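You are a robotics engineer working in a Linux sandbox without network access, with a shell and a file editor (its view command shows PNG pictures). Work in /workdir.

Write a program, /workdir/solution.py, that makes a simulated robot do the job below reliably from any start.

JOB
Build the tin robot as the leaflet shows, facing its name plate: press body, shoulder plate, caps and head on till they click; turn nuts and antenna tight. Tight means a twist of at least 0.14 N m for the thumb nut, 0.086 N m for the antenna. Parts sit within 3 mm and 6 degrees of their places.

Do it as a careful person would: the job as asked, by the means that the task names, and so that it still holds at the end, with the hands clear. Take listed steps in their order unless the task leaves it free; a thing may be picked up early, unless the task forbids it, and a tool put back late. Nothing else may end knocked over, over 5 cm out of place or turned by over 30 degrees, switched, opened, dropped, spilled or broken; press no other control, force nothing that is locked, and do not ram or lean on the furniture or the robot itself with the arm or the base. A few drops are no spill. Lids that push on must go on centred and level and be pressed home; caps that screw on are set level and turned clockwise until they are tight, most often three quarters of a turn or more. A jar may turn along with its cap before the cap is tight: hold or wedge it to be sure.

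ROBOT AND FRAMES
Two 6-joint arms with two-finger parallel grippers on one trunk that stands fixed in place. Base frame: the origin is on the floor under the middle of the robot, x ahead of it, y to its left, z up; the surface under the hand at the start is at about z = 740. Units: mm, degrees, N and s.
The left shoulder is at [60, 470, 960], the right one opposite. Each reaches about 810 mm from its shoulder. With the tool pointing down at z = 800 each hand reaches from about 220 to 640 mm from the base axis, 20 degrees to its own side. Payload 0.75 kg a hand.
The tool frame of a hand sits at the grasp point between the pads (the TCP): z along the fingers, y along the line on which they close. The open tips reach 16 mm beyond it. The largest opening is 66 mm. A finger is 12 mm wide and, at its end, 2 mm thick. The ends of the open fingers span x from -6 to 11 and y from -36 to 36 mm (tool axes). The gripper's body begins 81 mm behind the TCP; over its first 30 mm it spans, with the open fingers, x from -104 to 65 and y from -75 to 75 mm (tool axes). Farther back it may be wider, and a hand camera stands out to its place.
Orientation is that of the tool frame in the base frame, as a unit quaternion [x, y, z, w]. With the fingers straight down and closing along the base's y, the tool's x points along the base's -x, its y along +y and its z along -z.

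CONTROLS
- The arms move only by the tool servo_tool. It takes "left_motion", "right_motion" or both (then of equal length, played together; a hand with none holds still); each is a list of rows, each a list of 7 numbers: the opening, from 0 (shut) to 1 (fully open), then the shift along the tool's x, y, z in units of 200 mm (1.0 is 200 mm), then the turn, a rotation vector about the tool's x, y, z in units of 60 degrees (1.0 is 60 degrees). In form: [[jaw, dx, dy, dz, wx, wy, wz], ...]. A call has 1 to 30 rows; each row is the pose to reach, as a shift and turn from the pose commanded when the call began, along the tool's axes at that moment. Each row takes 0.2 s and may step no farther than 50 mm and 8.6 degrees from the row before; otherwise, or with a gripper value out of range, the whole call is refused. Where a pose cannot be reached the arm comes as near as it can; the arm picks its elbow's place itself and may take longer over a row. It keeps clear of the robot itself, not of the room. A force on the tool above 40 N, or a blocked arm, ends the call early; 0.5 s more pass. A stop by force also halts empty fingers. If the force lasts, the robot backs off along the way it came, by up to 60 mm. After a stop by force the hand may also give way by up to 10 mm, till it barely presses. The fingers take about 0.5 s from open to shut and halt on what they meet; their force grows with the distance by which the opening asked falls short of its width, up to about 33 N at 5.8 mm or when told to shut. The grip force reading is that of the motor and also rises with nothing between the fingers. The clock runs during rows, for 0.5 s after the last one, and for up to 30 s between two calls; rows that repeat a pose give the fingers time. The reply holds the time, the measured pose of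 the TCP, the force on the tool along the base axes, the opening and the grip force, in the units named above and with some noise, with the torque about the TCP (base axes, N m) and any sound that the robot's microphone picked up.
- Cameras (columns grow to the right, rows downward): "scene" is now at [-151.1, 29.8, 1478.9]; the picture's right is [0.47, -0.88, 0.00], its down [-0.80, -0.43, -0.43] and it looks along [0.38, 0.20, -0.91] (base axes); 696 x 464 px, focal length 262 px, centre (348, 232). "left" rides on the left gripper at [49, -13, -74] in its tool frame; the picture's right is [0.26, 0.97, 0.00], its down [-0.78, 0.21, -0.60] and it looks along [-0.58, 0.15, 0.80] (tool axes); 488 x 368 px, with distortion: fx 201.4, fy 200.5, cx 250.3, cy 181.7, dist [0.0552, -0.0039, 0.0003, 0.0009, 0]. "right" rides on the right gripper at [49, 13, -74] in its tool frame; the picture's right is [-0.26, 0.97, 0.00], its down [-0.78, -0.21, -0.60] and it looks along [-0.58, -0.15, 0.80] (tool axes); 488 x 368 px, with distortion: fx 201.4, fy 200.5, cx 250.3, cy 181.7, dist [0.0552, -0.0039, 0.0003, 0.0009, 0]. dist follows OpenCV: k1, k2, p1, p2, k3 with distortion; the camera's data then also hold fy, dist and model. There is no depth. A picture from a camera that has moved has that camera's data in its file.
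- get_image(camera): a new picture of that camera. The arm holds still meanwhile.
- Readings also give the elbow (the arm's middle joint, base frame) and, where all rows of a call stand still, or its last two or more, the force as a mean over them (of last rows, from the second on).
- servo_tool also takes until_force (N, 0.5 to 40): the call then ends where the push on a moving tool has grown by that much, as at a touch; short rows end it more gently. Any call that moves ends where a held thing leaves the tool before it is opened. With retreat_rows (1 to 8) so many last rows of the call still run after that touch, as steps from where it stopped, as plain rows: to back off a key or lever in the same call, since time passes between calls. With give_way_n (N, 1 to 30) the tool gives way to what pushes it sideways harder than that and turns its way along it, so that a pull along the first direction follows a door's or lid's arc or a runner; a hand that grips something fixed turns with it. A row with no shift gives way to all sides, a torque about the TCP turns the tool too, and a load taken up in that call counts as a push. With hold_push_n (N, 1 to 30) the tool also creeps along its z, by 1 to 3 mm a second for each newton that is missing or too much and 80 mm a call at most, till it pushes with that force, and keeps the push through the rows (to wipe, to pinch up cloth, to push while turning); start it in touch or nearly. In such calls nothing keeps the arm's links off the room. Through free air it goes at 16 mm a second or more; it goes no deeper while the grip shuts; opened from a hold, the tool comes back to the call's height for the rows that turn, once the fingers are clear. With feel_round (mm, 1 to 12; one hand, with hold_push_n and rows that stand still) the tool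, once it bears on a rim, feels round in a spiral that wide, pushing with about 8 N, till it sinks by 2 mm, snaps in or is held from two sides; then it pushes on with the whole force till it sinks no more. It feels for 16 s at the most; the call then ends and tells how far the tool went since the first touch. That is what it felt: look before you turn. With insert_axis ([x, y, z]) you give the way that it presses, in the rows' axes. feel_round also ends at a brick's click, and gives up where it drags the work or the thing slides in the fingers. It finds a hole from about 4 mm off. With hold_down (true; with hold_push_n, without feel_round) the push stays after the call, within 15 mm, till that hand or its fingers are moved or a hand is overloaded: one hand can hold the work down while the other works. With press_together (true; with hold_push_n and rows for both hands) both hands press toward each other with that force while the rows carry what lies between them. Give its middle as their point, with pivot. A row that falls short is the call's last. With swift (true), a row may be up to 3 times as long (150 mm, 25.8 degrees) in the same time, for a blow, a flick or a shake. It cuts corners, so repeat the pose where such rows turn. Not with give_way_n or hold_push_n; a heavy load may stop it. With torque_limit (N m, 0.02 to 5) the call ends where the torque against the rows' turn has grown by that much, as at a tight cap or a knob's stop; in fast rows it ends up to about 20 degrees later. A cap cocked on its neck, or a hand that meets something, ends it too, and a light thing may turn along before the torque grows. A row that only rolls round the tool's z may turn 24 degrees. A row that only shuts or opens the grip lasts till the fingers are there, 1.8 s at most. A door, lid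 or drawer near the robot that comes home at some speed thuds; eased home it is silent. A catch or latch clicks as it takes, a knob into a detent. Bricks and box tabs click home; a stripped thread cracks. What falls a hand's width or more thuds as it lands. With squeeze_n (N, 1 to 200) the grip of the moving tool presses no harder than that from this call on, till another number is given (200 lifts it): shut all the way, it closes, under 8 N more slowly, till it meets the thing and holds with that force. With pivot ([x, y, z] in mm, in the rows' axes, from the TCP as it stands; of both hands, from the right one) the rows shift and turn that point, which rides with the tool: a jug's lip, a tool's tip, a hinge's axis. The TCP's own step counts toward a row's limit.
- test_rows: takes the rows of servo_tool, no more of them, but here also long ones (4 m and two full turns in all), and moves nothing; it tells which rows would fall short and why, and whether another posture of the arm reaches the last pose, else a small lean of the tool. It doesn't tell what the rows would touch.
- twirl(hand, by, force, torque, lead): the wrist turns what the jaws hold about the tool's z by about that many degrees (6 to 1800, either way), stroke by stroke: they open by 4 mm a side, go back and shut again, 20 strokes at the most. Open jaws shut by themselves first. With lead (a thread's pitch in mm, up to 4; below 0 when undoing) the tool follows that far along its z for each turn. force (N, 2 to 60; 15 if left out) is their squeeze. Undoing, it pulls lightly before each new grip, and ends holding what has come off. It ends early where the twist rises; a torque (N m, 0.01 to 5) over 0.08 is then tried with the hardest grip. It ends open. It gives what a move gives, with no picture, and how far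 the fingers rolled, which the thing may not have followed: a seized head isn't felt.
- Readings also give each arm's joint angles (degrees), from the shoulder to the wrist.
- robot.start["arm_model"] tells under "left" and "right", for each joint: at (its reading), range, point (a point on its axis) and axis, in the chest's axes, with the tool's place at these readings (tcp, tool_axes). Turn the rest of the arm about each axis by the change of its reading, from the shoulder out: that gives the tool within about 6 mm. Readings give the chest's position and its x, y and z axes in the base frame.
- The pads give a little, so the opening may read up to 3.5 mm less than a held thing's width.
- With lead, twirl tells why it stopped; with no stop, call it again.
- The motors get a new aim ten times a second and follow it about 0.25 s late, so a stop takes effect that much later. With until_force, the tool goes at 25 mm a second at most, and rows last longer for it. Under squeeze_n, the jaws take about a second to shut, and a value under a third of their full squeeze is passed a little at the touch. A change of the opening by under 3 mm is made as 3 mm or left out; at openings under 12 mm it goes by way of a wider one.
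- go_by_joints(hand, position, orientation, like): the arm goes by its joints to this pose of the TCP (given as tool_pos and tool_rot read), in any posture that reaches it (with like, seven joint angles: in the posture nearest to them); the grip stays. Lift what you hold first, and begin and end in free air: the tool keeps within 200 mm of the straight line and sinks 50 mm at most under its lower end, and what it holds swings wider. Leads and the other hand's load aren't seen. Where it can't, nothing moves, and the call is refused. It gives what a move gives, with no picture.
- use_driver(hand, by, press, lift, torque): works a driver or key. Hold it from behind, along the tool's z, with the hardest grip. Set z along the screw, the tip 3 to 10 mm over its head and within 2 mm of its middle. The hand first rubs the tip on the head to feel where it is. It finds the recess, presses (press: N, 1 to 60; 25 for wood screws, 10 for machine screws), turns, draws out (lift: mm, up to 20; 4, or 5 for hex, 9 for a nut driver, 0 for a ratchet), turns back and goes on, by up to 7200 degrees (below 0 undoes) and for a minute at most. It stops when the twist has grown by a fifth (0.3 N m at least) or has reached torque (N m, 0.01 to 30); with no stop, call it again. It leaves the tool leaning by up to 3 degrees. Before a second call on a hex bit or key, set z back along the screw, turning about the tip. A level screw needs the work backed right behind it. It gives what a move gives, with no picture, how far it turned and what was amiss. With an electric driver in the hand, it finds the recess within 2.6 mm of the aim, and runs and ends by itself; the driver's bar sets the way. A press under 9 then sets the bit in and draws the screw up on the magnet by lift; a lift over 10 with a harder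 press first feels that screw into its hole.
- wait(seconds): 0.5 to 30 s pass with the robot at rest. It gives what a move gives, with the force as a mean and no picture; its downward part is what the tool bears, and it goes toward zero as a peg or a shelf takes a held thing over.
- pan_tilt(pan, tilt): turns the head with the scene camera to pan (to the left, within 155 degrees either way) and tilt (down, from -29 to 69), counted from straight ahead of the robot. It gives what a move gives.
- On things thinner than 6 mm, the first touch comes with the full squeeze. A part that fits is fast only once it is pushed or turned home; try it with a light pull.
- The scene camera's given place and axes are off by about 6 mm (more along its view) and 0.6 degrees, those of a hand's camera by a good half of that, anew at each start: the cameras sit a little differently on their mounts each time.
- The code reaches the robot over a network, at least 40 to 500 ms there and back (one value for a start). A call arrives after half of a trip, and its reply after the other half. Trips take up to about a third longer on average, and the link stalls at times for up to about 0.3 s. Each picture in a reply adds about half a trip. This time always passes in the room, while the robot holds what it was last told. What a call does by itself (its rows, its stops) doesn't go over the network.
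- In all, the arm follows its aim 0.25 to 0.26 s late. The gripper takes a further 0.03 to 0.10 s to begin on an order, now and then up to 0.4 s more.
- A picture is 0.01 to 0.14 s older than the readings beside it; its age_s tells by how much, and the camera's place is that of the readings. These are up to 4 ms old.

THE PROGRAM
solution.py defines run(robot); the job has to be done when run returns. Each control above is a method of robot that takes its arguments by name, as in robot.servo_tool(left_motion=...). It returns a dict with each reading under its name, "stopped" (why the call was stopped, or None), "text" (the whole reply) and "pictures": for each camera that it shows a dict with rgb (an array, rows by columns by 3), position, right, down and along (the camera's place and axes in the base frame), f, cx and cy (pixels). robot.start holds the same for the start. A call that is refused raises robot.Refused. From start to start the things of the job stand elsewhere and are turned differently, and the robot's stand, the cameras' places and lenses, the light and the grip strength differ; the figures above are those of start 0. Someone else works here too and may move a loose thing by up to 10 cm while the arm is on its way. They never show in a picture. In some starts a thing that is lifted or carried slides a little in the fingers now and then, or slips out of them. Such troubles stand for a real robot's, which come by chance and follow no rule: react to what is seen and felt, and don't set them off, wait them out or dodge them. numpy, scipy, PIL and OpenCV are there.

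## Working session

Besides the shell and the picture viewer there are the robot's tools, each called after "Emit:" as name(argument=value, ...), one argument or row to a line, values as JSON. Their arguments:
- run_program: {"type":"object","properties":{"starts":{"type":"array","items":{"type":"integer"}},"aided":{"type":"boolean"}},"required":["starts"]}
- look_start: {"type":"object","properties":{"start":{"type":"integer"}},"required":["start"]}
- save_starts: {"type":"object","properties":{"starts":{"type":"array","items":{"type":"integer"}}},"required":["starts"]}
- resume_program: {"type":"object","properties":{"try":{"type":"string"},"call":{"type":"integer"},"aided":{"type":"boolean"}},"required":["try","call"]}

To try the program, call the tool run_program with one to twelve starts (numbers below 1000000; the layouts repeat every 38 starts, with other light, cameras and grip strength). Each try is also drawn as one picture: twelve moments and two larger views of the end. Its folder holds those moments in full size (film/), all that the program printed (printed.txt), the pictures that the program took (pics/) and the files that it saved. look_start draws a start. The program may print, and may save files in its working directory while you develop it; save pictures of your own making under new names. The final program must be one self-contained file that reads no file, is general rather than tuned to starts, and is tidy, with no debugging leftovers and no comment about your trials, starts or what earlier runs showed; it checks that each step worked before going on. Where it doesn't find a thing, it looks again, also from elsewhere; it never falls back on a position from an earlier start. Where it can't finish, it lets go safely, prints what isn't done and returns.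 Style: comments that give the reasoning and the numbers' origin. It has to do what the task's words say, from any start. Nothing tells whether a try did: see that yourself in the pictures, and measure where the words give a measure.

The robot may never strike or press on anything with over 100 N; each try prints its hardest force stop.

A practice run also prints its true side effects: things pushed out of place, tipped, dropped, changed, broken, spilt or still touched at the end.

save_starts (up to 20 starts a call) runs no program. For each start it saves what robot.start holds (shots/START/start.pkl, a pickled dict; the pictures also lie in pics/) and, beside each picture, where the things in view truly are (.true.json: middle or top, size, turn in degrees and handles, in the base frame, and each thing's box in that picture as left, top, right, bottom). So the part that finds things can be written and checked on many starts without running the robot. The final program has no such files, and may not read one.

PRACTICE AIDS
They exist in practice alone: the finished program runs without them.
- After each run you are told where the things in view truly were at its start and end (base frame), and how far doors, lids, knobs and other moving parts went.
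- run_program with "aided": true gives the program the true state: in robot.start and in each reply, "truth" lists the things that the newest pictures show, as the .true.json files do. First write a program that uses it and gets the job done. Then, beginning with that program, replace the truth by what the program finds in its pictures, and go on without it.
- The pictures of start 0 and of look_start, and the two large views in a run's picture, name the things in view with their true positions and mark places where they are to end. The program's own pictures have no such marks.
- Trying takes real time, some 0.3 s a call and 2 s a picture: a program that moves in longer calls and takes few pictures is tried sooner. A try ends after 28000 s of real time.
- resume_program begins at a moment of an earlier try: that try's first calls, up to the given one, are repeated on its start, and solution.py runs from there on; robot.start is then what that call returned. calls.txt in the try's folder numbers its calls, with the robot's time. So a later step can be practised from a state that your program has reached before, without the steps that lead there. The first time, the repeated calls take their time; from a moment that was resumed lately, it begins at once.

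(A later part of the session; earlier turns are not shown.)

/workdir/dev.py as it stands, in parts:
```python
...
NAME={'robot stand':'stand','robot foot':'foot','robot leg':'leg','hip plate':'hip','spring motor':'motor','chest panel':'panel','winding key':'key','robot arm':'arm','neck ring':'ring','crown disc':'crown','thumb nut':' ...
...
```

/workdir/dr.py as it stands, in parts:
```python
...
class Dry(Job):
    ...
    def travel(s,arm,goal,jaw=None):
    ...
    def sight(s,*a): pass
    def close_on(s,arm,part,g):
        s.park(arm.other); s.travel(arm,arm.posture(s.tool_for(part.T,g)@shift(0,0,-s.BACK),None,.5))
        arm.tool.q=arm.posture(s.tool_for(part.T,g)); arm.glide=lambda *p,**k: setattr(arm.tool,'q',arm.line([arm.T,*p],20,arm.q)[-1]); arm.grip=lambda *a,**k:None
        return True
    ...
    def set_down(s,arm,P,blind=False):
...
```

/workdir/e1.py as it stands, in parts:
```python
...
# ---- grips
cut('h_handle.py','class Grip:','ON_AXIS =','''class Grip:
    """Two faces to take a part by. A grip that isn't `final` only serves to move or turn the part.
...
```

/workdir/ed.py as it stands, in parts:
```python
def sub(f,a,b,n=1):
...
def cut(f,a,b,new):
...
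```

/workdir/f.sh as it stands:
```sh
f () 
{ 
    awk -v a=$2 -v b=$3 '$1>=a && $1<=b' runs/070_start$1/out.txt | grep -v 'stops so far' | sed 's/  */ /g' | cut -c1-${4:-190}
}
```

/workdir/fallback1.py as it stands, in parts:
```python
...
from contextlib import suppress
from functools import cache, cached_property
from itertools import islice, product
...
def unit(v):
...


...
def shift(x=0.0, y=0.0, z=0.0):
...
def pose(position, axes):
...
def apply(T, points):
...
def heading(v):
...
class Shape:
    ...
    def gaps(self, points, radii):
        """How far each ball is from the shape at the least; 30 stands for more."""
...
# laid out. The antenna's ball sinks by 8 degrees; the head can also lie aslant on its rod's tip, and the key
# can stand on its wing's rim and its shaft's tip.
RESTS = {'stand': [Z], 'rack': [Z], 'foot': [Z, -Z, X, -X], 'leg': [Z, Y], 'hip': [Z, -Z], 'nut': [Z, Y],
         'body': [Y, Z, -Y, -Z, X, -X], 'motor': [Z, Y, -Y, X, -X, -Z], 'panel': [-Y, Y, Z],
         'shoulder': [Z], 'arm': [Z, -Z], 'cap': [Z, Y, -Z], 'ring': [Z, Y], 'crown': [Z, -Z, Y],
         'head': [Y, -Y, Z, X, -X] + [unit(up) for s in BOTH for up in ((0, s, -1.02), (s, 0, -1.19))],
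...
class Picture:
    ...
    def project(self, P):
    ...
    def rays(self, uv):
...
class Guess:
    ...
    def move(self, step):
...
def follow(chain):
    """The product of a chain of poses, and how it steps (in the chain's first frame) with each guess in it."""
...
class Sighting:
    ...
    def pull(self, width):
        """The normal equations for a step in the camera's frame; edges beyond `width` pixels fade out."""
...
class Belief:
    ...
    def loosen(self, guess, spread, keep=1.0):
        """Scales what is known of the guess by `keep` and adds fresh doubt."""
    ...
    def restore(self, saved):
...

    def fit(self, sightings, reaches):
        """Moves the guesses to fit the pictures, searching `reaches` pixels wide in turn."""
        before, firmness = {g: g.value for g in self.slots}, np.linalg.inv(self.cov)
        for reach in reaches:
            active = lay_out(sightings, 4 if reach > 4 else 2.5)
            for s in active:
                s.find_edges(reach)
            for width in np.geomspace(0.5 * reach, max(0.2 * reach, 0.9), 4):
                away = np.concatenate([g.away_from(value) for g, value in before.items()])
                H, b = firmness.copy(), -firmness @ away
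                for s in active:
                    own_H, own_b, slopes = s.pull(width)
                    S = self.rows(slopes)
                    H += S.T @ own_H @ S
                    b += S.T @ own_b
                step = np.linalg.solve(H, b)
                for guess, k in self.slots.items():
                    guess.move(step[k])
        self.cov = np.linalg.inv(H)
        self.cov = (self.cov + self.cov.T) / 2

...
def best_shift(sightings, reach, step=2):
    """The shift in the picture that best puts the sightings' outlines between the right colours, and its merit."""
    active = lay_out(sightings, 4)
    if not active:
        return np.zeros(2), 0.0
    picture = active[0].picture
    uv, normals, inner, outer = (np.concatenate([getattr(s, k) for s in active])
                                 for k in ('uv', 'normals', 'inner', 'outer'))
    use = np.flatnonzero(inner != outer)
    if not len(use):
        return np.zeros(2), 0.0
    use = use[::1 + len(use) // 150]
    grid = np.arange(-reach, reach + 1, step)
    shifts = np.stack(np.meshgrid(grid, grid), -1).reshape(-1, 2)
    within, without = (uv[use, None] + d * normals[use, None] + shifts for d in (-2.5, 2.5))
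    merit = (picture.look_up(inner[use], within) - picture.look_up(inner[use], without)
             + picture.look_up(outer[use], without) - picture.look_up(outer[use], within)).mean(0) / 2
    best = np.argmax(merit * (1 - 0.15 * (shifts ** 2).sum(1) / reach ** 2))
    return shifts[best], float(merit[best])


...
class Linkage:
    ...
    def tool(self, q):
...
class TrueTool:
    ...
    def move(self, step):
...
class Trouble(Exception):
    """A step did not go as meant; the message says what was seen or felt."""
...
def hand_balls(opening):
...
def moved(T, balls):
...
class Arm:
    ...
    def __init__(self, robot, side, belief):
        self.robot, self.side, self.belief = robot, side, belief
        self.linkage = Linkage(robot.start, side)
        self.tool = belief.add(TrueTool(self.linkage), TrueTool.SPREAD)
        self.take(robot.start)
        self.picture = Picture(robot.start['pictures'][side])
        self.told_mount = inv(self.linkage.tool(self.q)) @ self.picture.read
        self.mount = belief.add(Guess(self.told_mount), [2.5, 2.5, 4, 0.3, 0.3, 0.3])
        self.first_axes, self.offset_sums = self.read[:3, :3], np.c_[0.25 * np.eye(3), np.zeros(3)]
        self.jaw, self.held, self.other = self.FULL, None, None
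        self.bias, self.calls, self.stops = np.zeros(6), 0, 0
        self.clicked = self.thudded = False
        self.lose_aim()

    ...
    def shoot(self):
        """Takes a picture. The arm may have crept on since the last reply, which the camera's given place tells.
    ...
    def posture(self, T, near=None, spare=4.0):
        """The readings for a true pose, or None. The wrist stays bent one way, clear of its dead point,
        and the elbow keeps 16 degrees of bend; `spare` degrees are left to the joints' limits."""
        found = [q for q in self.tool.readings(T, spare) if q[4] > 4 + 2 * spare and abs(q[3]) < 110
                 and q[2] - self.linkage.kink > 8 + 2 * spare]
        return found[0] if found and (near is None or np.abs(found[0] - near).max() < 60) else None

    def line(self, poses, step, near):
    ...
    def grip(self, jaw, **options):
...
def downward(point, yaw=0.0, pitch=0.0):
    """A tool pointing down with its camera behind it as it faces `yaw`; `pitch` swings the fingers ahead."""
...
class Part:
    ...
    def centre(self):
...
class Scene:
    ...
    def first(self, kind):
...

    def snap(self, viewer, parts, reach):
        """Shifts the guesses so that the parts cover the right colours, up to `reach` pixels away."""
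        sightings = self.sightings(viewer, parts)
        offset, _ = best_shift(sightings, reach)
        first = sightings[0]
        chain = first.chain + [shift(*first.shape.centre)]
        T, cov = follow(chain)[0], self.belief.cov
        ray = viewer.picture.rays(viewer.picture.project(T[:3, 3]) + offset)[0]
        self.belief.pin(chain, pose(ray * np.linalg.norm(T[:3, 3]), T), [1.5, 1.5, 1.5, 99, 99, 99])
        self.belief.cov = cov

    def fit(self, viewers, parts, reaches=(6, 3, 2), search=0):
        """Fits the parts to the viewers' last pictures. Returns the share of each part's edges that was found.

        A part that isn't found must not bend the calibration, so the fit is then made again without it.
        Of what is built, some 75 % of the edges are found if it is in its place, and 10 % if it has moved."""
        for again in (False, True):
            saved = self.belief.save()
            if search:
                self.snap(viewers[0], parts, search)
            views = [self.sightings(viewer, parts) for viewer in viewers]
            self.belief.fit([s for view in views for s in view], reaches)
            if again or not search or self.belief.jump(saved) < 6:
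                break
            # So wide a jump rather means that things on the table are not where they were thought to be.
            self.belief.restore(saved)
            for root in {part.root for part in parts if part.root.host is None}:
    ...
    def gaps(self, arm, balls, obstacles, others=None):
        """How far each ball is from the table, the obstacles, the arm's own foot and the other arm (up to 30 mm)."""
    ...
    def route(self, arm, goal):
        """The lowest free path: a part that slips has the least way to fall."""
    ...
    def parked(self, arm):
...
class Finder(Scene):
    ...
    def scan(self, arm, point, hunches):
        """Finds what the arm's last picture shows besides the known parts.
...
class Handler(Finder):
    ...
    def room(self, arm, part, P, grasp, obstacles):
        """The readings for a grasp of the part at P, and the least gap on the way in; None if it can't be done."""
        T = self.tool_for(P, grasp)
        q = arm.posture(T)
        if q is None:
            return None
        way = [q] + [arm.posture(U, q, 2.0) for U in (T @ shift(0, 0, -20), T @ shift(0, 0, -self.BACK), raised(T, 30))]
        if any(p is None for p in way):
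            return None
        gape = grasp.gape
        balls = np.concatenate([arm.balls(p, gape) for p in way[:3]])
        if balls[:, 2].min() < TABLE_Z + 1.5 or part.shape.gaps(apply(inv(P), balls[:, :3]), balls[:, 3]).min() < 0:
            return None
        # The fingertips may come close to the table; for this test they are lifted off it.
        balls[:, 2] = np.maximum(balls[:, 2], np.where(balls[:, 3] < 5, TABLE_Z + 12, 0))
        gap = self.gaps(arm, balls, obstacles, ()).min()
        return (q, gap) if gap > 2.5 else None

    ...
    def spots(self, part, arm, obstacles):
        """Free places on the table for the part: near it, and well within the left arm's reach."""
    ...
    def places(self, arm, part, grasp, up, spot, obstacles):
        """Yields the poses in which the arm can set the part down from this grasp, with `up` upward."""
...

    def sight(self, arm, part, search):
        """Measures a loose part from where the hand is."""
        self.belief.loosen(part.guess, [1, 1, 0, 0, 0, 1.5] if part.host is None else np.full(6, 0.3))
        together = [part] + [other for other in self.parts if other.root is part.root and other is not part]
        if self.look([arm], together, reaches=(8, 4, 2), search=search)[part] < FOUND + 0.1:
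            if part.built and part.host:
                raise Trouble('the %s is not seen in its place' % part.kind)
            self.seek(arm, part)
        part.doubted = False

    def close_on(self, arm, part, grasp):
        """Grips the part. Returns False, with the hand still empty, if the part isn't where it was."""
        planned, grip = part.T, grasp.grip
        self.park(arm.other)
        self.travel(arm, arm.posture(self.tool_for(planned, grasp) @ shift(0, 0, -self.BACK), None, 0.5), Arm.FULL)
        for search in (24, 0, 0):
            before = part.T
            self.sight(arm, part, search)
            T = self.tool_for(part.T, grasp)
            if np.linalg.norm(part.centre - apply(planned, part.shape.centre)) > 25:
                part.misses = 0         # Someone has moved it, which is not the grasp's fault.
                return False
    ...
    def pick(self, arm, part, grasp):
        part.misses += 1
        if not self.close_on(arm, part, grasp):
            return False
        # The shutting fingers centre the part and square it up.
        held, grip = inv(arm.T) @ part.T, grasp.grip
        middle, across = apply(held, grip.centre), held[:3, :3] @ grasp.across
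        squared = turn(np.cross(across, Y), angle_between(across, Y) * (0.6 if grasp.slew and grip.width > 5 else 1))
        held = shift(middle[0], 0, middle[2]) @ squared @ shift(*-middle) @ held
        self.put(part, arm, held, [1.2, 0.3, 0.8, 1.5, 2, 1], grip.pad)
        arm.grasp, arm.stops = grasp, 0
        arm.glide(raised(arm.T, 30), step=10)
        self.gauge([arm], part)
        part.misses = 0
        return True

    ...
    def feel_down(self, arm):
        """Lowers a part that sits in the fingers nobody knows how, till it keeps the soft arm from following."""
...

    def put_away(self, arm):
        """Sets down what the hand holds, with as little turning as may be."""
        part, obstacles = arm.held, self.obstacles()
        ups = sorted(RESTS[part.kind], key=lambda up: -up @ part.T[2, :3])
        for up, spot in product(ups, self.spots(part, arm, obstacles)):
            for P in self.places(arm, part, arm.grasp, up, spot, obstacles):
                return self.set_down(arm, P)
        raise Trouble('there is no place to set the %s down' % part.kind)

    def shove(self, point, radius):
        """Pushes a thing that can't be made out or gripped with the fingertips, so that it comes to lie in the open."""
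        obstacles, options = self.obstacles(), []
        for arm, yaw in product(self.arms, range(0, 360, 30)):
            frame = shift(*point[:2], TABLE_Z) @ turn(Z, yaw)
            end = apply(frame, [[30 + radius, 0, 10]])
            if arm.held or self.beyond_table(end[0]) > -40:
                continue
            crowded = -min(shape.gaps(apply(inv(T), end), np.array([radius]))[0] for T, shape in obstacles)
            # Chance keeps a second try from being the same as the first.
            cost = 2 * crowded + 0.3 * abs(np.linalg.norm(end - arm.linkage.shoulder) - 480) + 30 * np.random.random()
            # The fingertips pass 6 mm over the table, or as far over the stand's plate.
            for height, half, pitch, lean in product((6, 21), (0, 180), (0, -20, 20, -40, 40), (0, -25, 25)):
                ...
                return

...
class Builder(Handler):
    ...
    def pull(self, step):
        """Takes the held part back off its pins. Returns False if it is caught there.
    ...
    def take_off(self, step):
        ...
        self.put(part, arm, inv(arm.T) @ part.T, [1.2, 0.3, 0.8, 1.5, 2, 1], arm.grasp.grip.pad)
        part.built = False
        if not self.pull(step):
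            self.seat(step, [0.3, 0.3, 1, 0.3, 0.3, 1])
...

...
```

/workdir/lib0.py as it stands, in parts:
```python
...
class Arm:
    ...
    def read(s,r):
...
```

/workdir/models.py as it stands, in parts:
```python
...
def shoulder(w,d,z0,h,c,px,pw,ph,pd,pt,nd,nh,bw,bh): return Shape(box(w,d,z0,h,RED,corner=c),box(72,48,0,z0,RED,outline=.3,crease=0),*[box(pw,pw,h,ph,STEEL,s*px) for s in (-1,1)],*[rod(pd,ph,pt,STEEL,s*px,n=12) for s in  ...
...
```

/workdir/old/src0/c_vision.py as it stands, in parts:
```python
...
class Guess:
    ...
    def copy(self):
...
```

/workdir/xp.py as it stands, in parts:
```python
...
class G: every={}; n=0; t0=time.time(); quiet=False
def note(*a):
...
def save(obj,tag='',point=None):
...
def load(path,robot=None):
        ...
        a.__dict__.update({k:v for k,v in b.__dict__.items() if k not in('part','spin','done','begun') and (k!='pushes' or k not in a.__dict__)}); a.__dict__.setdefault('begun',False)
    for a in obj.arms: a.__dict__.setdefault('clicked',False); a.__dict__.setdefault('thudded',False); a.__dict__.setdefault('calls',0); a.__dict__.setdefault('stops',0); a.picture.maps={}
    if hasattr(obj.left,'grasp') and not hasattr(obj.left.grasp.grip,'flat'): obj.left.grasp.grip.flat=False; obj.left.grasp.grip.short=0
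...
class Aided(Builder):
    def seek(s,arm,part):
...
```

```bash
cd /workdir; cat > t.py <<'E'
from xp import *
import re
out=pickle.load(open('runs/071_start139/deck.pkl','rb'))
rows=[]
for q,op,T,g,t in out:
    ok='every row' in t
    G_=[g[:60].min(),g[60:70].min(),g[70:72].min(),g[72:74].min(),g[74:76].min(),g[76:].min()]
    rows.append((ok,g.min(),np.argmin(G_),op,t))
for k,name in enumerate(['finger','rail','bigcam','smallcam','motors','links']):
    print(name,'ok',np.sort([round(r[1]) for r in rows if r[2]==k and r[0]]),'\n   bad',np.sort([round(r[1]) for r in rows if r[2]==k and not r[0]]))
print([r[4] for r in rows if not r[0]][:4])
E
python t.py
```

```text
finger ok [ 0  1  1  1  1  2  2  2  2  2  2  3  3  4  4  4  4  4  4  5  5  5  5  5  6  7  7  7  8  8  8  8  8  8  8  8  8  8  9  9  9  9  9 10 10 10 10 10 10 10 10 10 11 11 11 11 11 12 12 12 12 12 12 12 12 12
 13 13 13 14 14 14 14 14 14 14 15 15 15 15 15 15 16 16 16 17 17 17 17 18 18 19 19 19 19 19 19 20 20 20 21 21 21 22 22 22 22 23 23 23 23 23 23 23 23 23 24 24 24 24 25 25 25 25 25 25 25 25 26 26 26 26
 26 26 27 27 27 27 27 27 27 27 28 28] 
   bad [ 0  1  1  1  1  1  2  2  2  2  3  3  3  3  3  3  4  4  4  5  5  5  5  6  6  6  7  7  7  7  7  7  8  8  8  9  9  9  9 10 10 10 11 11 11 12 12 13 14 14 17 18 19 21 21]
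rail ok [ 0  0  0  2  2  2  3  3  4  4  4  4  5  6  6  6  6  7  7  7  8  8  8  9  9 10 10 11 11 11 11 11 12 12 12 12 12 12 12 12 13 13 13 14 14 14 14 15 15 15 16 16 16 16 16 17 17 17 17 18 18 18 18 18 18 18
 19 19 19 19 20 20 20 20 20 20 20 21 21 22 22 23 23 23 24 24 24 26 26 26 26 26 26 26 27 27 27 27 27 27 28 28 28] 
   bad [ 0  0  5  5  5  5 10 11 12 16]
bigcam ok [ 0  2  2  3  4  4  4  6  7  7  8  9  9 11 11 11 11 13 15 16 17 17 17 18 20 20 20 20 21 21 22 22 22 23 24 25 26 27] 
   bad [ 1 15]
smallcam ok [ 1  1  2  2  2  2  3  3  4  5  6  6  7  9  9  9 10 11 11 13 13 13 13 14 14 15 15 15 16 17 18 18 19 19 20 23 23 24 25 25 25 25 25 26 26 27] 
   bad [1 9]
motors ok [] 
   bad []
links ok [] 
   bad []
["left hand would fall short: row 2 (row 2: the arm would meet the robot's body; short by 3.0 mm and 0.0 degrees; no clear posture reaches the last pose from here; it does with the tool turned by [12.0, 5.0, -7.0] degrees about the base axes)", "left hand would fall short: row 2 (row 2: the arm would meet the robot's body; short by 4.0 mm and 0.0 degrees; no clear posture reaches the last pose from here; it does with the tool turned by [-13.0, 7.0, 0.0] degrees about the base axes)", "left hand would fall short: row 2 (row 2: the arm would meet the robot's body; short by 5.0 mm and 0.0 degrees; no clear posture reaches the last pose from here; it does with the tool turned by [-8.0, 12.0, 5.0] degrees about the base axes)", "left hand would fall short: row 2 (row 2: the arm would meet the robot's body; short by 3.0 mm and 0.0 degrees; no clear posture reaches the last pose from here; it does with the tool turned by [-11.0, 5.0, 9.0] degrees about the base axes)"]
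```

```bash
cd /workdir; cat > t.py <<'E'
from xp import *
out=pickle.load(open('runs/071_start139/deck.pkl','rb'))
ok=np.array(['every row' in o[-1] for o in out])
def score(g):
    th=np.sort(g); e=[((g>t)!=ok).sum() for t in th]; k=np.argmin(e); return e[k],round(th[k],1),round(g[~ok].max(),1),(g[ok]<g[~ok].max()).sum()
def gap(balls,T,D=DECK): b=moved(T,balls); return D.gaps(b[:,:3],b[:,3]).min()
print('as is',score(np.array([o[3].min() for o in out])),(~ok).sum())
for op in (10,35,66): print(op,score(np.array([gap(hand_balls(op),o[2]) for o in out])))
for top in (820,837,850,860):
  for front in (170,179,190):
    D=Shape(box(600,1200,0,top,BLACK,x=front-300))
    print(top,front,score(np.array([gap(hand_balls(o[1]),o[2],D) for o in out])),score(np.array([gap(hand_balls(o[1])[:60],o[2],D) for o in out])))
for o,k in zip(out,ok):
    if not k and o[3].min()>11: print(o[2][:3,3],o[2][:3,2],o[2][:3,0],o[1],o[3].min().round(),o[3].argmin(),o[-1][75:105])
E
python t.py
```

```text
as is (np.int64(67), np.float64(1.0), np.float64(21.3), np.int64(246)) 69
10 (np.int64(69), np.float64(0.2), np.float64(22.2), np.int64(214))
35 (np.int64(48), np.float64(0.2), np.float64(14.0), np.int64(139))
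66 (np.int64(14), np.float64(-1.2), np.float64(11.4), np.int64(160))
820 170 (np.int64(68), np.float64(10.1), np.float64(30.0), np.int64(174)) (np.int64(68), np.float64(10.1), np.float64(30.0), np.int64(116))
820 179 (np.int64(68), np.float64(1.1), np.float64(28.5), np.int64(241)) (np.int64(68), np.float64(1.1), np.float64(28.5), np.int64(175))
820 190 (np.int64(68), np.float64(-9.9), np.float64(18.2), np.int64(205)) (np.int64(68), np.float64(-9.9), np.float64(18.2), np.int64(172))
837 170 (np.int64(70), np.float64(0.2), np.float64(30.0), np.int64(263)) (np.int64(62), np.float64(10.1), np.float64(30.0), np.int64(133))
837 179 (np.int64(67), np.float64(1.0), np.float64(21.3), np.int64(246)) (np.int64(63), np.float64(7.5), np.float64(28.5), np.int64(208))
837 190 (np.int64(66), np.float64(-10.1), np.float64(10.6), np.int64(214)) (np.int64(66), np.float64(-9.9), np.float64(17.5), np.int64(204))
850 170 (np.int64(70), np.float64(-12.8), np.float64(26.7), np.int64(276)) (np.int64(62), np.float64(7.8), np.float64(30.0), np.int64(139))
850 179 (np.int64(69), np.float64(-11.3), np.float64(17.7), np.int64(268)) (np.int64(62), np.float64(-0.3), np.float64(28.5), np.int64(215))
850 190 (np.int64(70), np.float64(-16.6), np.float64(7.9), np.int64(249)) (np.int64(64), np.float64(-4.5), np.float64(17.5), np.int64(215))
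860 170 (np.int64(69), np.float64(-21.6), np.float64(23.0), np.int64(273)) (np.int64(63), np.float64(7.7), np.float64(30.0), np.int64(145))
860 179 (np.int64(70), np.float64(-22.8), np.float64(16.5), np.int64(281)) (np.int64(63), np.float64(-1.3), np.float64(28.5), np.int64(217))
860 190 (np.int64(67), np.float64(-24.2), np.float64(6.6), np.int64(276)) (np.int64(62), np.float64(-12.3), np.float64(17.5), np.int64(217))
[227.92 224.69 788.78] [-0.18  0.28 -0.94] [-0.51  0.79  0.34] 10 21.0 56 dy; short by 5.0 mm and 0.0 de
[229.54 192.27 808.42] [ 0.03 -0.28 -0.96] [-0.09  0.96 -0.28] 10 19.0 56 dy; short by 8.0 mm and 0.0 de
[210.94 156.34 792.29] [-0.44  0.27 -0.85] [ 0.73 -0.44 -0.52] 35 14.0 0 e shoulder); short by 19.0 mm 
[230.91 134.59 790.74] [ 0.04 -0.04 -1.  ] [ 0.75 -0.66  0.05] 10 13.0 24 e shoulder); short by 15.0 mm 
[223.14  55.02 806.02] [-0.05 -0.24 -0.97] [-0.19 -0.95  0.24] 10 17.0 23 dy; short by 7.0 mm and 0.0 de
[233.6  211.67 808.93] [ 0.07  0.15 -0.99] [-0.42 -0.89 -0.16] 10 21.0 26 dy; short by 3.0 mm and 0.0 de
[234.6  260.41 794.97] [-0.05 -0.13 -0.99] [ 0.36  0.92 -0.14] 35 12.0 54 dy; short by 3.0 mm and 0.0 de
[220.57  74.98 792.7 ] [-0.09 -0.41 -0.91] [-0.19 -0.89  0.41] 10 11.0 26 dy; short by 14.0 mm and 0.0 d
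[237.38  79.95 763.21] [-0.12  0.09 -0.99] [ 0.78 -0.6  -0.15] 10 12.0 64 e shoulder); short by 27.0 mm 
[207.52 312.6  761.93] [-0.54 -0.49 -0.68] [-0.5  -0.46  0.73] 10 11.0 2 dy; short by 10.0 mm and 0.0 d
[226.08 216.   790.77] [-0.12 -0.37 -0.92] [ 0.28  0.88 -0.39] 10 16.0 65 dy; short by 10.0 mm and 0.0 d
[227.54 277.04 777.02] [-0.24 -0.35 -0.91] [-0.51 -0.75  0.42] 35 14.0 26 dy; short by 4.0 mm and 0.0 de
[212.96 305.73 802.62] [-0.37  0.4  -0.84] [-0.57  0.61  0.54] 10 18.0 50 dy; short by 8.0 mm and 0.0 de
[204.36 108.31 769.02] [-0.57 -0.46 -0.69] [ 0.53  0.43 -0.73] 10 12.0 30 dy; short by 6.0 mm and 0.0 de
[232.45 314.3  807.84] [ 0.02  0.6  -0.8 ] [0.03 0.8  0.6 ] 10 15.0 70 dy; short by 9.0 mm and 0.0 de
```

```bash
cd /workdir; . ./f.sh; f 139 448 478 230 | grep -v "blob [0-9]* \[[^]]*\] $" | head -50; python tr.py 070_start139 body 430 500; echo; f 145 478 540 230 | grep -E 'body' | head -50;  python tr.py 070_start145 body 430 600
```

```text
449 twist 0.26 69.96 68.41 17.70
450 twist 0.33 67.33 65.41 17.70
453 fit l stand 0.81/110 foot 0.84/62 leg 0.00/0 leg 0.00/0 hip 0.72/221 nut 0.81/51 nut 0.75/52 jump 1.2
453 CHECKPOINT done nut real 1392
453 truth [[-21.7, 5.3, 88.8, -0.0, -0.0, -92.0], [22.1, 5.5, 88.8, 0.0, 0.0, -22.0]]
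454 move body left [ 0. 0. 62.] 0 0 0 [385.74 496.1 776. ] False
457 fit l body 0.39/185 jump 2.2
457 fit l stand 0.78/37 hip 0.80/86 panel 0.61/26 foot 0.55/43 foot 0.67/16 motor 0.00/0 leg 0.75/18 leg 0.72/10 antenna 0.00/0 ring 0.81/12 nut 0.69/32 nut 0.73/26 jump 1.1
457 blob 12477 [377. 489.] body z+ -70 g12872 q0.82 l10 | body z+ 109 g12849 q0.82 l-10
457 fit l body 0.82/188 jump 0.3
457 CHECKPOINT TROUBLE the body is not where it was real 1400
461 fit l stand 0.59/73 foot 0.79/114 foot 0.79/68 leg 0.64/10 leg 0.00/0 hip 0.77/161 nut 0.72/40 nut 0.78/33 jump 0.9
465 lead [394.94 516.33 752. ] 1 0 ['body']
467 CHECKPOINT view real 1414
467 fit l antenna 0.60/7 ring 0.73/17 jump 1.0
467 blob 10863 [383. 491.] body z+ 109 g12644 q0.94 l19 | body z+ -70 g12682 q0.94 l-19
467 fit l body 0.83/175 jump 0.2
467 found body [377.24 495.41 775.99] [ 0. -0. 1.] 109.32
467 lead [377.24 495.41 775.99] 0 1 []
469 CHECKPOINT view real 1418
469 fit l body 0.79/137 antenna 0.65/52 ring 0.75/59 jump 0.5
469 move body left [ 0. 0. 62.] 180 0 0 [377.19 495.49 775.99] False
471 fit l body 0.83/187 jump 0.6
472 grasp miss [ 0.71 -0.58 -1.23 -0.08 0.02 -0.02] [1.6 1.1 1.9] [ 0.08 0. -0.01 -0.01 0.11 0.07]
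475 fit l body 0.81/232 jump 0.6
475 in hand [-0.4 -0.51 -0.44 -0.5 -0.08 0.03] 55.40
475 CHECKPOINT held body real 1430
478 fit l body 0.35/225 hip 0.43/73 stand 0.72/55 foot 0.00/0 foot 0.13/1 leg 0.00/0 leg 0.00/0 nut 0.00/0 nut 0.00/0 jump 6.3
478 fit l body 0.78/222 hip 0.83/28 stand 0.78/50 foot 0.00/0 foot 0.13/1 leg 0.00/0 leg 0.00/0 nut 0.00/0 nut 0.00/0 jump 1.3
478 in hand [ 0.37 -0.4 -6.76 -0.3 -0.77 0.23] 55.40
453 true [([373.0, 499.0, 776.0], -71.0, 0)] model [([386.0, 496.0, 776.0], -80, [-0.0, -0.0, 1.0])]
457 true [([373.0, 499.0, 776.0], -71.0, 0)] model []
469 true [([373.0, 499.0, 776.0], -71.0, 0)] model [([377.0, 495.0, 776.0], 109, [0.0, -0.0, 1.0])]
475 true [([374.0, 498.0, 808.0], -71.0, 1)] model [([378.0, 495.0, 808.0], 109, [-0.0, -0.0, 1.0])]
496 true [([356.0, 223.0, 859.0], 114.0, 0)] model [([360.0, 220.0, 860.0], -66, [0.0, 0.0, 1.0])]

479 fit l body 0.80/189 jump 3.2
481 fit l body 0.80/200 jump 0.7
485 fit l body 0.20/259 jump 3.2
485 fit l body 0.42/247 jump 3.7
485 fit l body 0.41/251 jump 4.0
485 fit l body 0.30/234 jump 3.4
485 fit l body 0.46/222 jump 2.9
485 fit l body 0.25/265 jump 1.4
485 fit l body 0.44/254 jump 3.5
485 fit l body 0.26/251 jump 3.7
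485 fit l body 0.33/250 jump 3.4
485 fit l body 0.45/248 jump 2.7
485 fit l body 0.29/256 jump 2.7
485 fit l body 0.27/230 jump 3.9
485 fit l body 0.31/232 jump 2.3
485 fit l body 0.12/211 jump 3.1
485 fit l body 0.52/228 jump 3.7
485 fit l body 0.12/239 jump 1.3
485 CHECKPOINT held body real 1315
495 lead [310.38 8.94 752. ] 1 0 ['body']
497 blob 8941 [299. 2.] body z+ 79 g9300 q0.84 l0 | body z- -100 g9322 q0.84 l0 | body z+ -100 g9399 q0.85 l-63
497 fit l body 0.81/157 jump 0.1
499 blob 7547 [334. 14.] body z+ 80 g10293 q0.86 l0 | body z- -99 g10288 q0.86 l0 | body y+ 64 g8742 q0.94 l-471
499 fit l body 0.70/158 jump 0.5
501 blob 7135 [272. 12.] body z+ -103 g6403 q0.84 l117 | body z- 76 g6254 q0.82 l-117 | body z- -102 g6394 q0.83 l-170
501 fit l body 0.42/77 jump 1.0
501 blob 5406 [283. 1.] body x- -102 g7402 q0.85 l46 | body z+ -99 g7520 q0.83 l-46 | body x+ -102 g7378 q0.84 l-93
501 fit l body 0.24/118 jump 0.4
503 blob 8768 [317. -23.] body z- -100 g8301 q0.85 l56 | body z+ 79 g8201 q0.84 l-56 | body z+ -100 g8054 q0.80 l-244
503 fit l body 0.78/124 jump 0.7
503 found body [294. 8.38 776.01] [ 0. -0. -1.] -100.43
505 fit l stand 0.80/70 shoulder 0.58/172 body 0.72/150 hip 0.00/0 arm 0.73/66 arm 0.73/41 foot 0.59/60 leg 0.74/11 nut 0.00/0 nut 0.00/0 jump 0.9
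505 move body left [ 0. 0. 62.] 180 130 0 [294.29 7.93 776.02] [341. 15. 780.2]
510 move body left [ 0. 0. 62.] 180 130 0 [294.29 7.93 776.02] [341. 15. 780.2]
515 move body left [ 0. 0. 62.] 180 130 0 [294.29 7.93 776.02] [341. 15. 780.2]
523 CHECKPOINT TROUBLE no hand can get at the body real 1416
531 lead [306.95 107.58 752. ] 1 0 ['body']
533 blob 8220 [298. 96.] body z+ 89 g8822 q0.86 l0 | body z- -90 g8835 q0.86 l0 | body z- 89 g8884 q0.86 l-30
533 fit l body 0.82/135 jump 0.2
535 blob 6188 [322. 103.] body z+ 89 g10667 q0.86 l460 | body z- -91 g9896 q0.84 l-460 | body y+ 90 g8859 q0.94 l-581
535 fit l body 0.77/158 jump 1.1
535 found body [292.23 102.75 775.99] [ 0. -0. 1.] 89.60
537 fit l stand 0.82/42 shoulder 0.65/183 body 0.79/133 hip 0.76/74 foot 0.58/54 leg 0.84/10 nut 0.75/21 nut 0.75/19 jump 2.0
537 move body left [ 0. 0. 62.] 180 0 0 [292.26 102.85 776. ] False
539 fit l body 0.77/183 jump 0.8
461 true [([355.0, -328.0, 768.0], -120.0, 90)] model [([351.0, -330.0, 768.0], -120, [-0.0, 1.0, -0.0])]
485 true [([305.0, 13.0, 782.0], -115.0, 1)] model [([307.0, 14.0, 793.0], -116, [-0.1, -0.0, 1.0])]
486 true [([294.0, 9.0, 776.0], -100.0, 0)] model [([309.0, 18.0, 805.0], -115, [-0.1, -0.0, 1.0])]
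497 true [([294.0, 9.0, 776.0], -100.0, 0)] model []
505 true [([294.0, 9.0, 776.0], -100.0, 0)] model [([294.0, 8.0, 776.0], -100, [0.0, -0.0, -1.0])]
523 true [([291.0, 104.0, 776.0], -90.0, 0)] model []
537 true [([291.0, 104.0, 776.0], -90.0, 0)] model [([292.0, 103.0, 776.0], 90, [0.0, -0.0, 1.0])]
543 true [([291.0, 104.0, 806.0], -90.0, 0)] model [([292.0, 102.0, 806.0], 90, [0.0, -0.0, 1.0])]
563 true [([417.0, 193.0, 859.0], 122.0, 0)] model [([418.0, 191.0, 859.0], -58, [-0.0, 0.0, 1.0])]
```

```bash
cd /workdir; cat > t.py <<'E'
from xp import *
G.quiet=True
ims=[]
for d,ns,kind in (('070_start139',(467,469),'body'),('070_start145',(497,499,501,503,533,535),'body'),('070_start5025',(1013,1015,1017),'head'),('070_start151',(834,),'crown')):
  for n in ns:
    sc=load('%s/ck_%d.pkl'%(d,n)); 
    for a in sc.arms:
        if sc.parked(a): continue
        t=[t for t in sc.truth if NAME.get(t['name'])==kind]
        C=a.T@a.mount.value; uv=a.picture.project(apply(inv(C),np.array(t[0]['centre'])+[0,0,0])); h=80 if kind=='body' else 50 if kind=='head' else 30
        im=cv2.getRectSubPix(a.picture.rgb[:,:,::-1].astype(np.uint8),(2*h,2*h),tuple(map(float,uv))); ims.append(cv2.rotate(cv2.resize(im,(400,400),interpolation=cv2.INTER_CUBIC),cv2.ROTATE_180))
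cv2.imwrite('v/a.png',np.vstack([np.hstack(ims[k:k+4]) for k in (0,4,8)]))
E
python t.py
```

```text
Traceback (most recent call last):
  File "/workdir/t.py", line 10, in <module>
    C=a.T@a.mount.value; uv=a.picture.project(apply(inv(C),np.array(t[0]['centre'])+[0,0,0])); h=80 if kind=='body' else 50 if kind=='head' else 30
                                                                    ~^^^
IndexError: list index out of range
```

View /workdir/v/a.png

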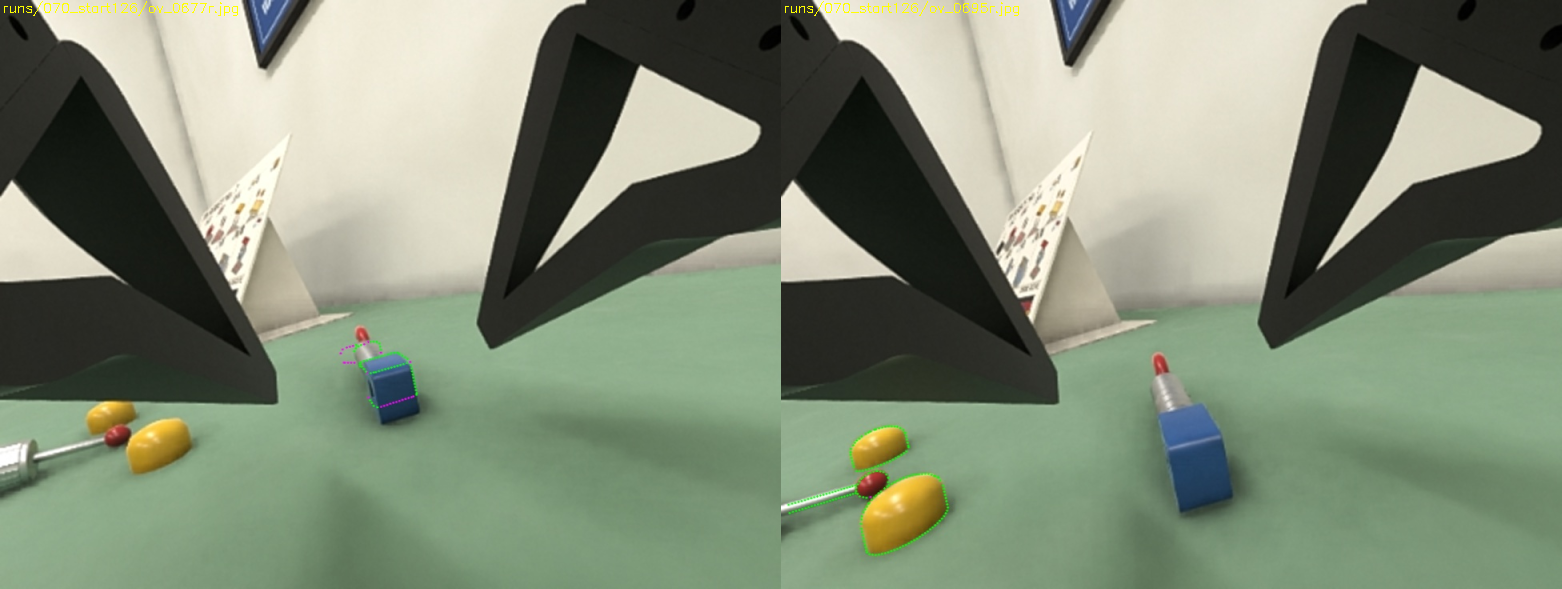

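```bash
cd /workdir; cat > t.py <<'E'
from ed import *
cut('f_scene','    def snap(self','    def fit(self','''    def snap(self, viewer, parts, reach):
        """Shifts the guesses so that the parts cover the right colours, up to `reach` pixels away.

        The clearest thing goes first. The search is widened to 2.5 times the doubt: till the two arms have
        seen a thing in common, what the one has found may be 50 pixels off in the other's picture."""
        cov, picture, roots = self.belief.cov, viewer.picture, list(dict.fromkeys(part.root for part in parts))
        while roots:
            options = []
            for root in roots:
                sightings = self.sightings(viewer, [part for part in parts if part.root is root])
                chain = sightings[0].chain + [shift(*sightings[0].shape.centre)]
                T = follow(chain)[0]
                doubt = picture.f[0] * math.sqrt(np.linalg.eigvalsh(self.belief.doubt(chain)[:3, :3])[-1]) / np.linalg.norm(T[:3, 3])
                if reach or doubt > 3:
                    options.append((*best_shift(sightings, int(np.clip(2.5 * doubt, reach, 60))), root, chain, T))
            if not any(option[1] > 0.08 for option in options):
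                break
            offset, merit, root, chain, T = max(options, key=lambda option: option[1])
            note('    snap', root.kind, offset, merit)
            ray = picture.rays(picture.project(T[:3, 3]) + offset)[0]
            self.belief.pin(chain, pose(ray * np.linalg.norm(T[:3, 3]), T), [1.5, 1.5, 1.5, 99, 99, 99])
            roots.remove(root)
            reach = 0
        self.belief.cov = cov

''')
sub('c_vision',"    return shifts[best], float(merit[best])","    return shifts[best], float(merit[best]) * math.sqrt(min(len(use) / 75, 1))")
sub('c_vision',"outlines between the right colours, and its merit.\"\"\"","outlines between the right colours, and its merit,\n    which is less for a short outline.\"\"\"")
sub('e_arm','''        return found[0] if found and (near is None or np.abs(found[0] - near).max() < 60) else None
''','''        if not found or near is not None and np.abs(found[0] - near).max() > 60:
            return None
        if T[0, 3] < 330 and T[2, 3] < 920:
            # The robot keeps the hand off its deck by the readings, and as if the fingers were wide open.
            balls = moved(self.linkage.tool(found[0]), hand_balls(self.FULL))
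            if DECK.gaps(balls[:, :3], balls[:, 3]).min() < 3 + 1.5 * spare:
                return None
        return found[0]
''')
sub('b_parts',"'shoulder': [Z], 'arm': [Z, -Z], ","'shoulder': [Z], 'arm': [Z, -Z] + [unit((s, -0.044, 0)) for s in BOTH],\n         ")
sub('b_parts',"# can stand on its wing's rim and its shaft's tip.","# can stand on its wing's rim and its shaft's tip, as an arm can on its claw's rim.")
sub('h_handle',"balls = np.concatenate([arm.balls(p, gape) for p in way[:3]])\n        if balls[:, 2].min() < TABLE_Z + 1.5 or part.shape.gaps(apply(inv(P), balls[:, :3]), balls[:, 3]).min() < 0:\n            return None\n",
"balls = np.concatenate([arm.balls(p, gape) for p in way[:3]])\n        if balls[:, 2].min() < TABLE_Z + 1.5 or part.shape.gaps(apply(inv(P), balls[:, :3]), balls[:, 3]).min() < 0:\n            return None\n        balls = np.r_[balls, arm.balls(way[3], grasp.grip.width)]\n")
cut('h_handle','    def sight(self','    def close_on(','''    def sight(self, arm, part, search):
        """Measures a part from where the hand is. One that was slid or rocked upright may have turned by some 20 degrees."""
        self.belief.loosen(part.guess, [1, 1, 0, 0, 0, 1.5] if part.host is None else np.full(6, 0.3))
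        together = [part] + [other for other in self.parts if other.root is part.root and other is not part]
        arm.shoot()
        start = self.belief.save()
        for angle in (0, -12, 12, -24, 24) if part.host is None else (0,):
            if angle:
                self.belief.restore(start)
                self.belief.loosen(part.guess, [10, 10, 0, 0, 0, 6])
                part.guess.move([0, 0, 0, 0, 0, angle])
            # Close up, half of the stand's edges are lost in what its rods mirror.
            if self.fit([arm], together, (8, 4, 2), 24 if angle else search)[part] > (0.65 if angle else FOUND + 0.1 * (not part.built)):
                break
        else:
            if part.built and part.host:
                raise Trouble('the %s is not seen in its place' % part.kind)
            self.seek(arm, part)
        part.doubted = False

''')
cut('h_handle','    def put_away(self','    def shove(','''    def put_away(self, arm):
        """Sets down what the hand holds, with as little turning as may be. If that has failed twice,
        the part is lowered by feel: over a free spot if there is a way to one, or else where it is."""
        part, obstacles = arm.held, self.obstacles()
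        spots, arm.grasp = self.spots(part, arm, obstacles), copy(arm.grasp)
        arm.grasp.H, arm.failures = inv(part.T) @ arm.T, arm.failures + 1
        ups = sorted(RESTS[part.kind], key=lambda up: -up @ part.T[2, :3])
        for up, spot in product(ups, spots[arm.failures - 1:] if arm.failures < 3 else []):
            for P in self.places(arm, part, arm.grasp, up, spot, obstacles):
                return self.set_down(arm, P)
        height = TABLE_Z + 30 + max(self.load(arm)[:, 2].max(), 16)
        postures = (arm.posture(downward([*spot, height], heading(spot - arm.linkage.shoulder[:2]))) for spot in spots)
        for q in islice((q for q in postures if q is not None), 2):
            if self.route(arm, q) is not None:
                self.travel(arm, q)
                break
        part.misses = 2
        self.feel_down(arm)

''')
sub('h_handle',"arm.grasp, arm.stops = grasp, 0","arm.grasp, arm.stops, arm.failures = grasp, 0, 0")
sub('e_arm',"self.bias, self.calls, self.stops = np.zeros(6), 0, 0","self.bias, self.calls = np.zeros(6), 0\n        self.stops = self.failures = 0      # With its present load: early ends of calls, and tries to put it away.")
sub('a_geom',"from functools","from copy import copy\nfrom functools")
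sub('i_build',"        part.built = False\n        if not self.pull(step):","        part.built, arm.failures = False, 0\n        if not self.pull(step):")
E
python t.py; cat ed.py; sed -i "s/a.__dict__.setdefault('stops',0);/a.__dict__.setdefault('stops',0); a.__dict__.setdefault('failures',0);/" xp.py; cat dr.py
```

```text
def sub(f,a,b,n=1):
    p=f if '/' in f else '/workdir/src/'+f
    s=open(p).read(); assert a in s,(f,a); open(p,'w').write(s.replace(a,b,n))
def cut(f,a,b,new):
    "replace from the start of a up to the start of b (or the end of file)"
    p=f if '/' in f else '/workdir/src/'+f
    s=open(p).read(); i=s.index(a); j=s.index(b,i+1) if b else len(s); open(p,'w').write(s[:i]+new+s[j:])
from rp import *
class Dry(Job):
    def take_stock(s,needed): pass
    def survey_stand(s): pass
    def park(s,arm): arm.tool.q=s.rest_posture(arm)
    def travel(s,arm,goal,jaw=None):
        if goal is None: raise Trouble('out of reach')
        if s.route(arm,goal) is None: s.log.append('NOROUTE')
        arm.tool.q=goal
    def sight(s,*a): pass
    def close_on(s,arm,part,g):
        s.park(arm.other); s.travel(arm,arm.posture(s.tool_for(part.T,g)@shift(0,0,-s.BACK),None,.5))
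        arm.tool.q=arm.posture(s.tool_for(part.T,g)); arm.glide=lambda *p,**k: setattr(arm.tool,'q',arm.line([arm.T,*p],20,arm.q)[-1]); arm.grip=lambda *a,**k:None
        return True
    def pick(s,arm,part,g):
        s.close_on(arm,part,g); s.cur=part; arm.grasp=g; arm.glide(raised(arm.T,30)); return True
    def set_down(s,arm,P,blind=False):
        s.log.append(s.cur.kind[:3]+arm.side[0]+('s%d'%arm.grasp.slew if arm.grasp.slew else '')); s.lay(s.cur,settled(s.cur.shape,P))
    def drag_stand(s,site): s.log.append('DRAG'); Job.drag_stand(s,site); s.lay(s.built('stand'),s.built('stand').T)
def scene(s,truth):
    if os.path.exists('lay/%d.pkl'%s):
        sc=load('../lay/%d.pkl'%s); L=layout(s); d=dict(L)
        for k,m in (('stand','stand'),('rack','key')):
            p=sc.first(k)
            if abs(wrap(heading(sc.first(m).T[:3,0])-heading(d[m][:3,0])))>90: sc.lay(p,p.T@turn(Z,180))
        if truth:
            w=world(s)
            for p in sc.kit:
                if p.host is None and not any(q.kind==p.kind and np.linalg.norm(q.centre-p.centre)<25 for q in w.parts):
                    for q in w.missing():
                        if q.kind==p.kind: w.lay(q,p.T); break
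            w.table=sc.table; w.fixtures=sc.fixtures; sc=w
    else: sc=world(s)
    sc.__class__=Dry; sc.log=[]
    for a in sc.arms: sc.park(a); a.opening=66
    return sc
def rehearse(sc):
    t0=time.time(); fails=[]
    try: sc.prepare_site()
    except Trouble as e: fails.append('SETUP '+str(e))
    sc.log.append('|')
    for step in sc.steps:
        kin=[p for p in sc.parts if p.kind==step.kind and not p.built]
        if kin:
            step.part=sc.choose(step)
            try: sc.fetch(step.part,sc.final_grasps(step))
            except Trouble as e: fails.append('%s at %s'%(e,step.part.centre[:2].round())); 
        else: step.part=next(p for p in sc.kit if p.kind==step.kind and not p.built); sc.log.append('?'+step.kind)
        sc.seat(step,[.1]*6); step.done=True; sc.park(sc.left)
    return ' '.join(sc.log),fails,round(time.time()-t0)
if __name__=='__main__':
    for s in map(int,sys.argv[2:]):
        try: print(s,*rehearse(scene(s,int(sys.argv[1]))),flush=True)
        except Exception as e: import traceback; print(s,traceback.format_exc()[-400:],flush=True)Traceback (most recent call last):
  File "/workdir/t.py", line 2, in <module>
    cut('f_scene','    def snap(self','    def fit(self','''    def snap(self, viewer, parts, reach):
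    ~~~^^^^^^^^^^^^^^^^^^^^^^^^^^^^^^^^^^^^^^^^^^^^^^^^^^^^^^^^^^^^^^^^^^^^^^^^^^^^^^^^^^^^^^^^^^^^^^
            """Shifts the guesses so that the parts cover the right colours, up to `reach` pixels away.
            ^^^^^^^^^^^^^^^^^^^^^^^^^^^^^^^^^^^^^^^^^^^^^^^^^^^^^^^^^^^^^^^^^^^^^^^^^^^^^^^^^^^^^^^^^^^
    ...<22 lines>...
    
    
    ''')
    ^^^^
  File "/workdir/ed.py", line 7, in cut
    s=open(p).read(); i=s.index(a); j=s.index(b,i+1) if b else len(s); open(p,'w').write(s[:i]+new+s[j:])
      ~~~~^^^
FileNotFoundError: [Errno 2] No such file or directory: '/workdir/src/f_scene'
```

```bash
cd /workdir; sed -i "s|'/workdir/src/'+f$|'/workdir/src/'+f.removesuffix('.py')+'.py'|" ed.py; python t.py; cat > t.py <<'E'
from xp import *
import io
# replay the views of 124 from call 42 on with the new snap
for n in (42,46,48):
    sc=load('070_start124/ck_%d.pkl'%n); open('out.txt','w')
    t0=time.time(); sc.scan(sc.right,sc.point,[]); print(n,time.time()-t0); print(open('out.txt').read())
    for p in sc.parts:
        t=[t for t in sc.truth if NAME.get(t['name'])==p.kind]
        if t: print('  ',p.kind,min((p.centre[:2]-x['centre'][:2] for x in t),key=np.linalg.norm).round(),end='')
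    print()
E
python t.py
```

```text
42 0.8360438346862793
42     snap arm [-10   6] 0.67
42     snap stand [-6 10] 0.36
42     fit r stand 0.61/127 arm 0.78/65 foot 0.00/0 jump 2.2
42     blob 819 [ 564. -182.] crown z+ 2 g706 q0.83 l476 | cap z+ 1 g399 q0.91 l-476
42     fit r crown 0.85/33 jump 0.2
42   found crown [ 564.85 -174.43  745.  ] [-0.  0.  1.] 4.31
42     blob 537 [ 335. -175.] cap z+ 0 g507 q0.73 l34 | nut z+ 1 g480 q0.67 l-34

   stand [-6. -4.]   foot [-7. -4.]   foot [-7. -4.]   leg [-3. -3.]   hip [-5. -4.]   nut [-4. -3.]   nut [-3. -6.]   body [-3. -5.]   motor [-3. -3.]   key [-4. -6.]   panel [-4. -5.]   arm [-6. -6.]   ring [-6. -5.]   crown [-6. -4.]
46 1.4970989227294922
46     snap arm [-8  2] 0.61
46     snap stand [ 5 -5] 0.18
46     fit r stand 0.00/0 arm 0.75/32 cap 0.04/33 jump 2.9
46     blob 5024 [ 412. -399.] shoulder z+ 3 g6228 q0.87 l99
46     fit r shoulder 0.73/165 jump 1.4
46   found shoulder [ 437.13 -397.76  757.68] [-0. -0.  1.] 4.22
46     blob 1477 [ 434. -522.] arm z+ -53 g1460 q0.66 l678 | arm z+ 126 g864 q0.42 l-678
46     blob 969 [ 344. -191.] 
46     blob 754 [ 332. -156.] cap z+ 0 g759 q0.95 l47 | nut z+ 1 g708 q0.89 l-47
46     fit r cap 0.86/29 jump 0.1
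46   found cap [ 331.51 -152.94  747.84] [0. 0. 1.] -0.74
46     blob 576 [ 353. -261.] cap z+ 0 g583 q0.99 l43 | nut z+ 0 g524 q0.93 l-43
46     fit r cap 0.86/22 jump 0.1
46   found cap [ 352.88 -259.99  747.84] [-0.  0.  1.] 1.12
46     blob 439 [ 390. -317.] antenna y+ -110 g400 q0.87 l246 | antenna y+ 69 g131 q0.25 l-246
46     fit r antenna 0.78/42 jump 0.1
46   found antenna [ 389.7  -317.17  747.29] [-0.    0.99 -0.14] -109.94
46     blob 176 [ 410. -524.] 
46     blob 778 [ 443. -516.] 

   stand [-13. -14.]   foot [-13. -12.]   foot [-14. -11.]   leg [ -6. -11.]   hip [-10. -13.]   nut [ -7. -12.]   nut [ -5. -17.]   body [ -7. -14.]   motor [ -5. -11.]   key [ -8. -17.]   panel [ -8. -16.]   arm [2. 7.]   ring [-11. -15.]   crown [3. 9.]
48 1.1819190979003906
48     snap shoulder [-2  0] 0.71
48     fit r stand 0.21/152 shoulder 0.63/185 foot 0.00/0 foot 0.12/79 antenna 0.69/39 cap 0.00/0 cap 0.85/17 jump 2.8
48     blob 1364 [270. -76.] foot z+ -175 g1537 q0.86 l215 | foot z+ 102 g1884 q0.63 l-215 | foot z+ -77 g1802 q0.61 l-562
48     blob 511 [ 353. -198.] leg z+ 0 g544 q0.47 l99
48     blob 279 [ 217. -131.] 

   stand [-12. -14.]   foot [-12. -13.]   foot [-13. -12.]   leg [ -5. -11.]   hip [ -9. -13.]   nut [ -7. -12.]   nut [ -5. -17.]   body [ -6. -14.]   motor [ -5. -11.]   key [ -8. -17.]   panel [ -7. -16.]   arm [3. 8.]   ring [-10. -15.]   crown [ 4. 10.]
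```

```bash
cd /workdir; cat > t2.py <<'E'
from ed import *
sub('f_scene',"if reach or doubt > 3:\n                    options.append((*best_shift(sightings, int(np.clip(2.5 * doubt, reach, 60))), root, chain, T))","if doubt > 3 or self.belief.cov is cov:\n                    options.append((*best_shift(sightings, int(np.clip(3 * doubt, reach, 60))), root, chain, T))")
sub('f_scene',"            roots.remove(root)\n            reach = 0\n","            roots.remove(root)\n")
sub('f_scene',"widened to 2.5 times","widened to three times")
sub('c_vision',"    if not len(use):\n        return np.zeros(2), 0.0","    if len(use) < 8:\n        return np.zeros(2), 0.0")
E
python t2.py; python t.py | grep -E "snap|fit r s|^ +stand"
```

```text
42     snap arm [-10   6] 0.67
42     snap stand [-6 10] 0.36
42     fit r stand 0.61/127 arm 0.78/65 foot 0.00/0 jump 2.2
   stand [-6. -4.]   foot [-7. -4.]   foot [-7. -4.]   leg [-3. -3.]   hip [-5. -4.]   nut [-4. -3.]   nut [-3. -6.]   body [-3. -5.]   motor [-3. -3.]   key [-4. -6.]   panel [-4. -5.]   arm [-6. -6.]   ring [-6. -5.]   crown [-6. -4.]
46     snap arm [-8  2] 0.61
46     snap cap [18 20] 0.10
46     snap arm [-8  2] 0.61
46     snap cap [ 3 27] 0.47
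46     fit r stand 0.00/0 arm 0.74/32 cap 0.85/29 jump 3.2
46     fit r shoulder 0.73/165 jump 1.8
   stand [-5. -7.]   foot [-6. -7.]   foot [-6. -7.]   leg [-3. -6.]   hip [-4. -6.]   nut [-4. -6.]   nut [-3. -8.]   body [-3. -7.]   motor [-3. -5.]   key [-4. -8.]   panel [-4. -8.]   arm [ 7. -9.]   ring [-5. -8.]   crown [3. 2.]
48     snap shoulder [-2  0] 0.71
48     fit r stand 0.21/152 shoulder 0.63/185 foot 0.00/0 foot 0.12/79 antenna 0.69/39 cap 0.00/0 cap 0.85/17 jump 2.8
   stand [-12. -14.]   foot [-12. -13.]   foot [-13. -12.]   leg [ -5. -11.]   hip [ -9. -13.]   nut [ -7. -12.]   nut [ -5. -17.]   body [ -6. -14.]   motor [ -5. -11.]   key [ -8. -17.]   panel [ -7. -16.]   arm [3. 8.]   ring [-10. -15.]   crown [ 4. 10.]
```

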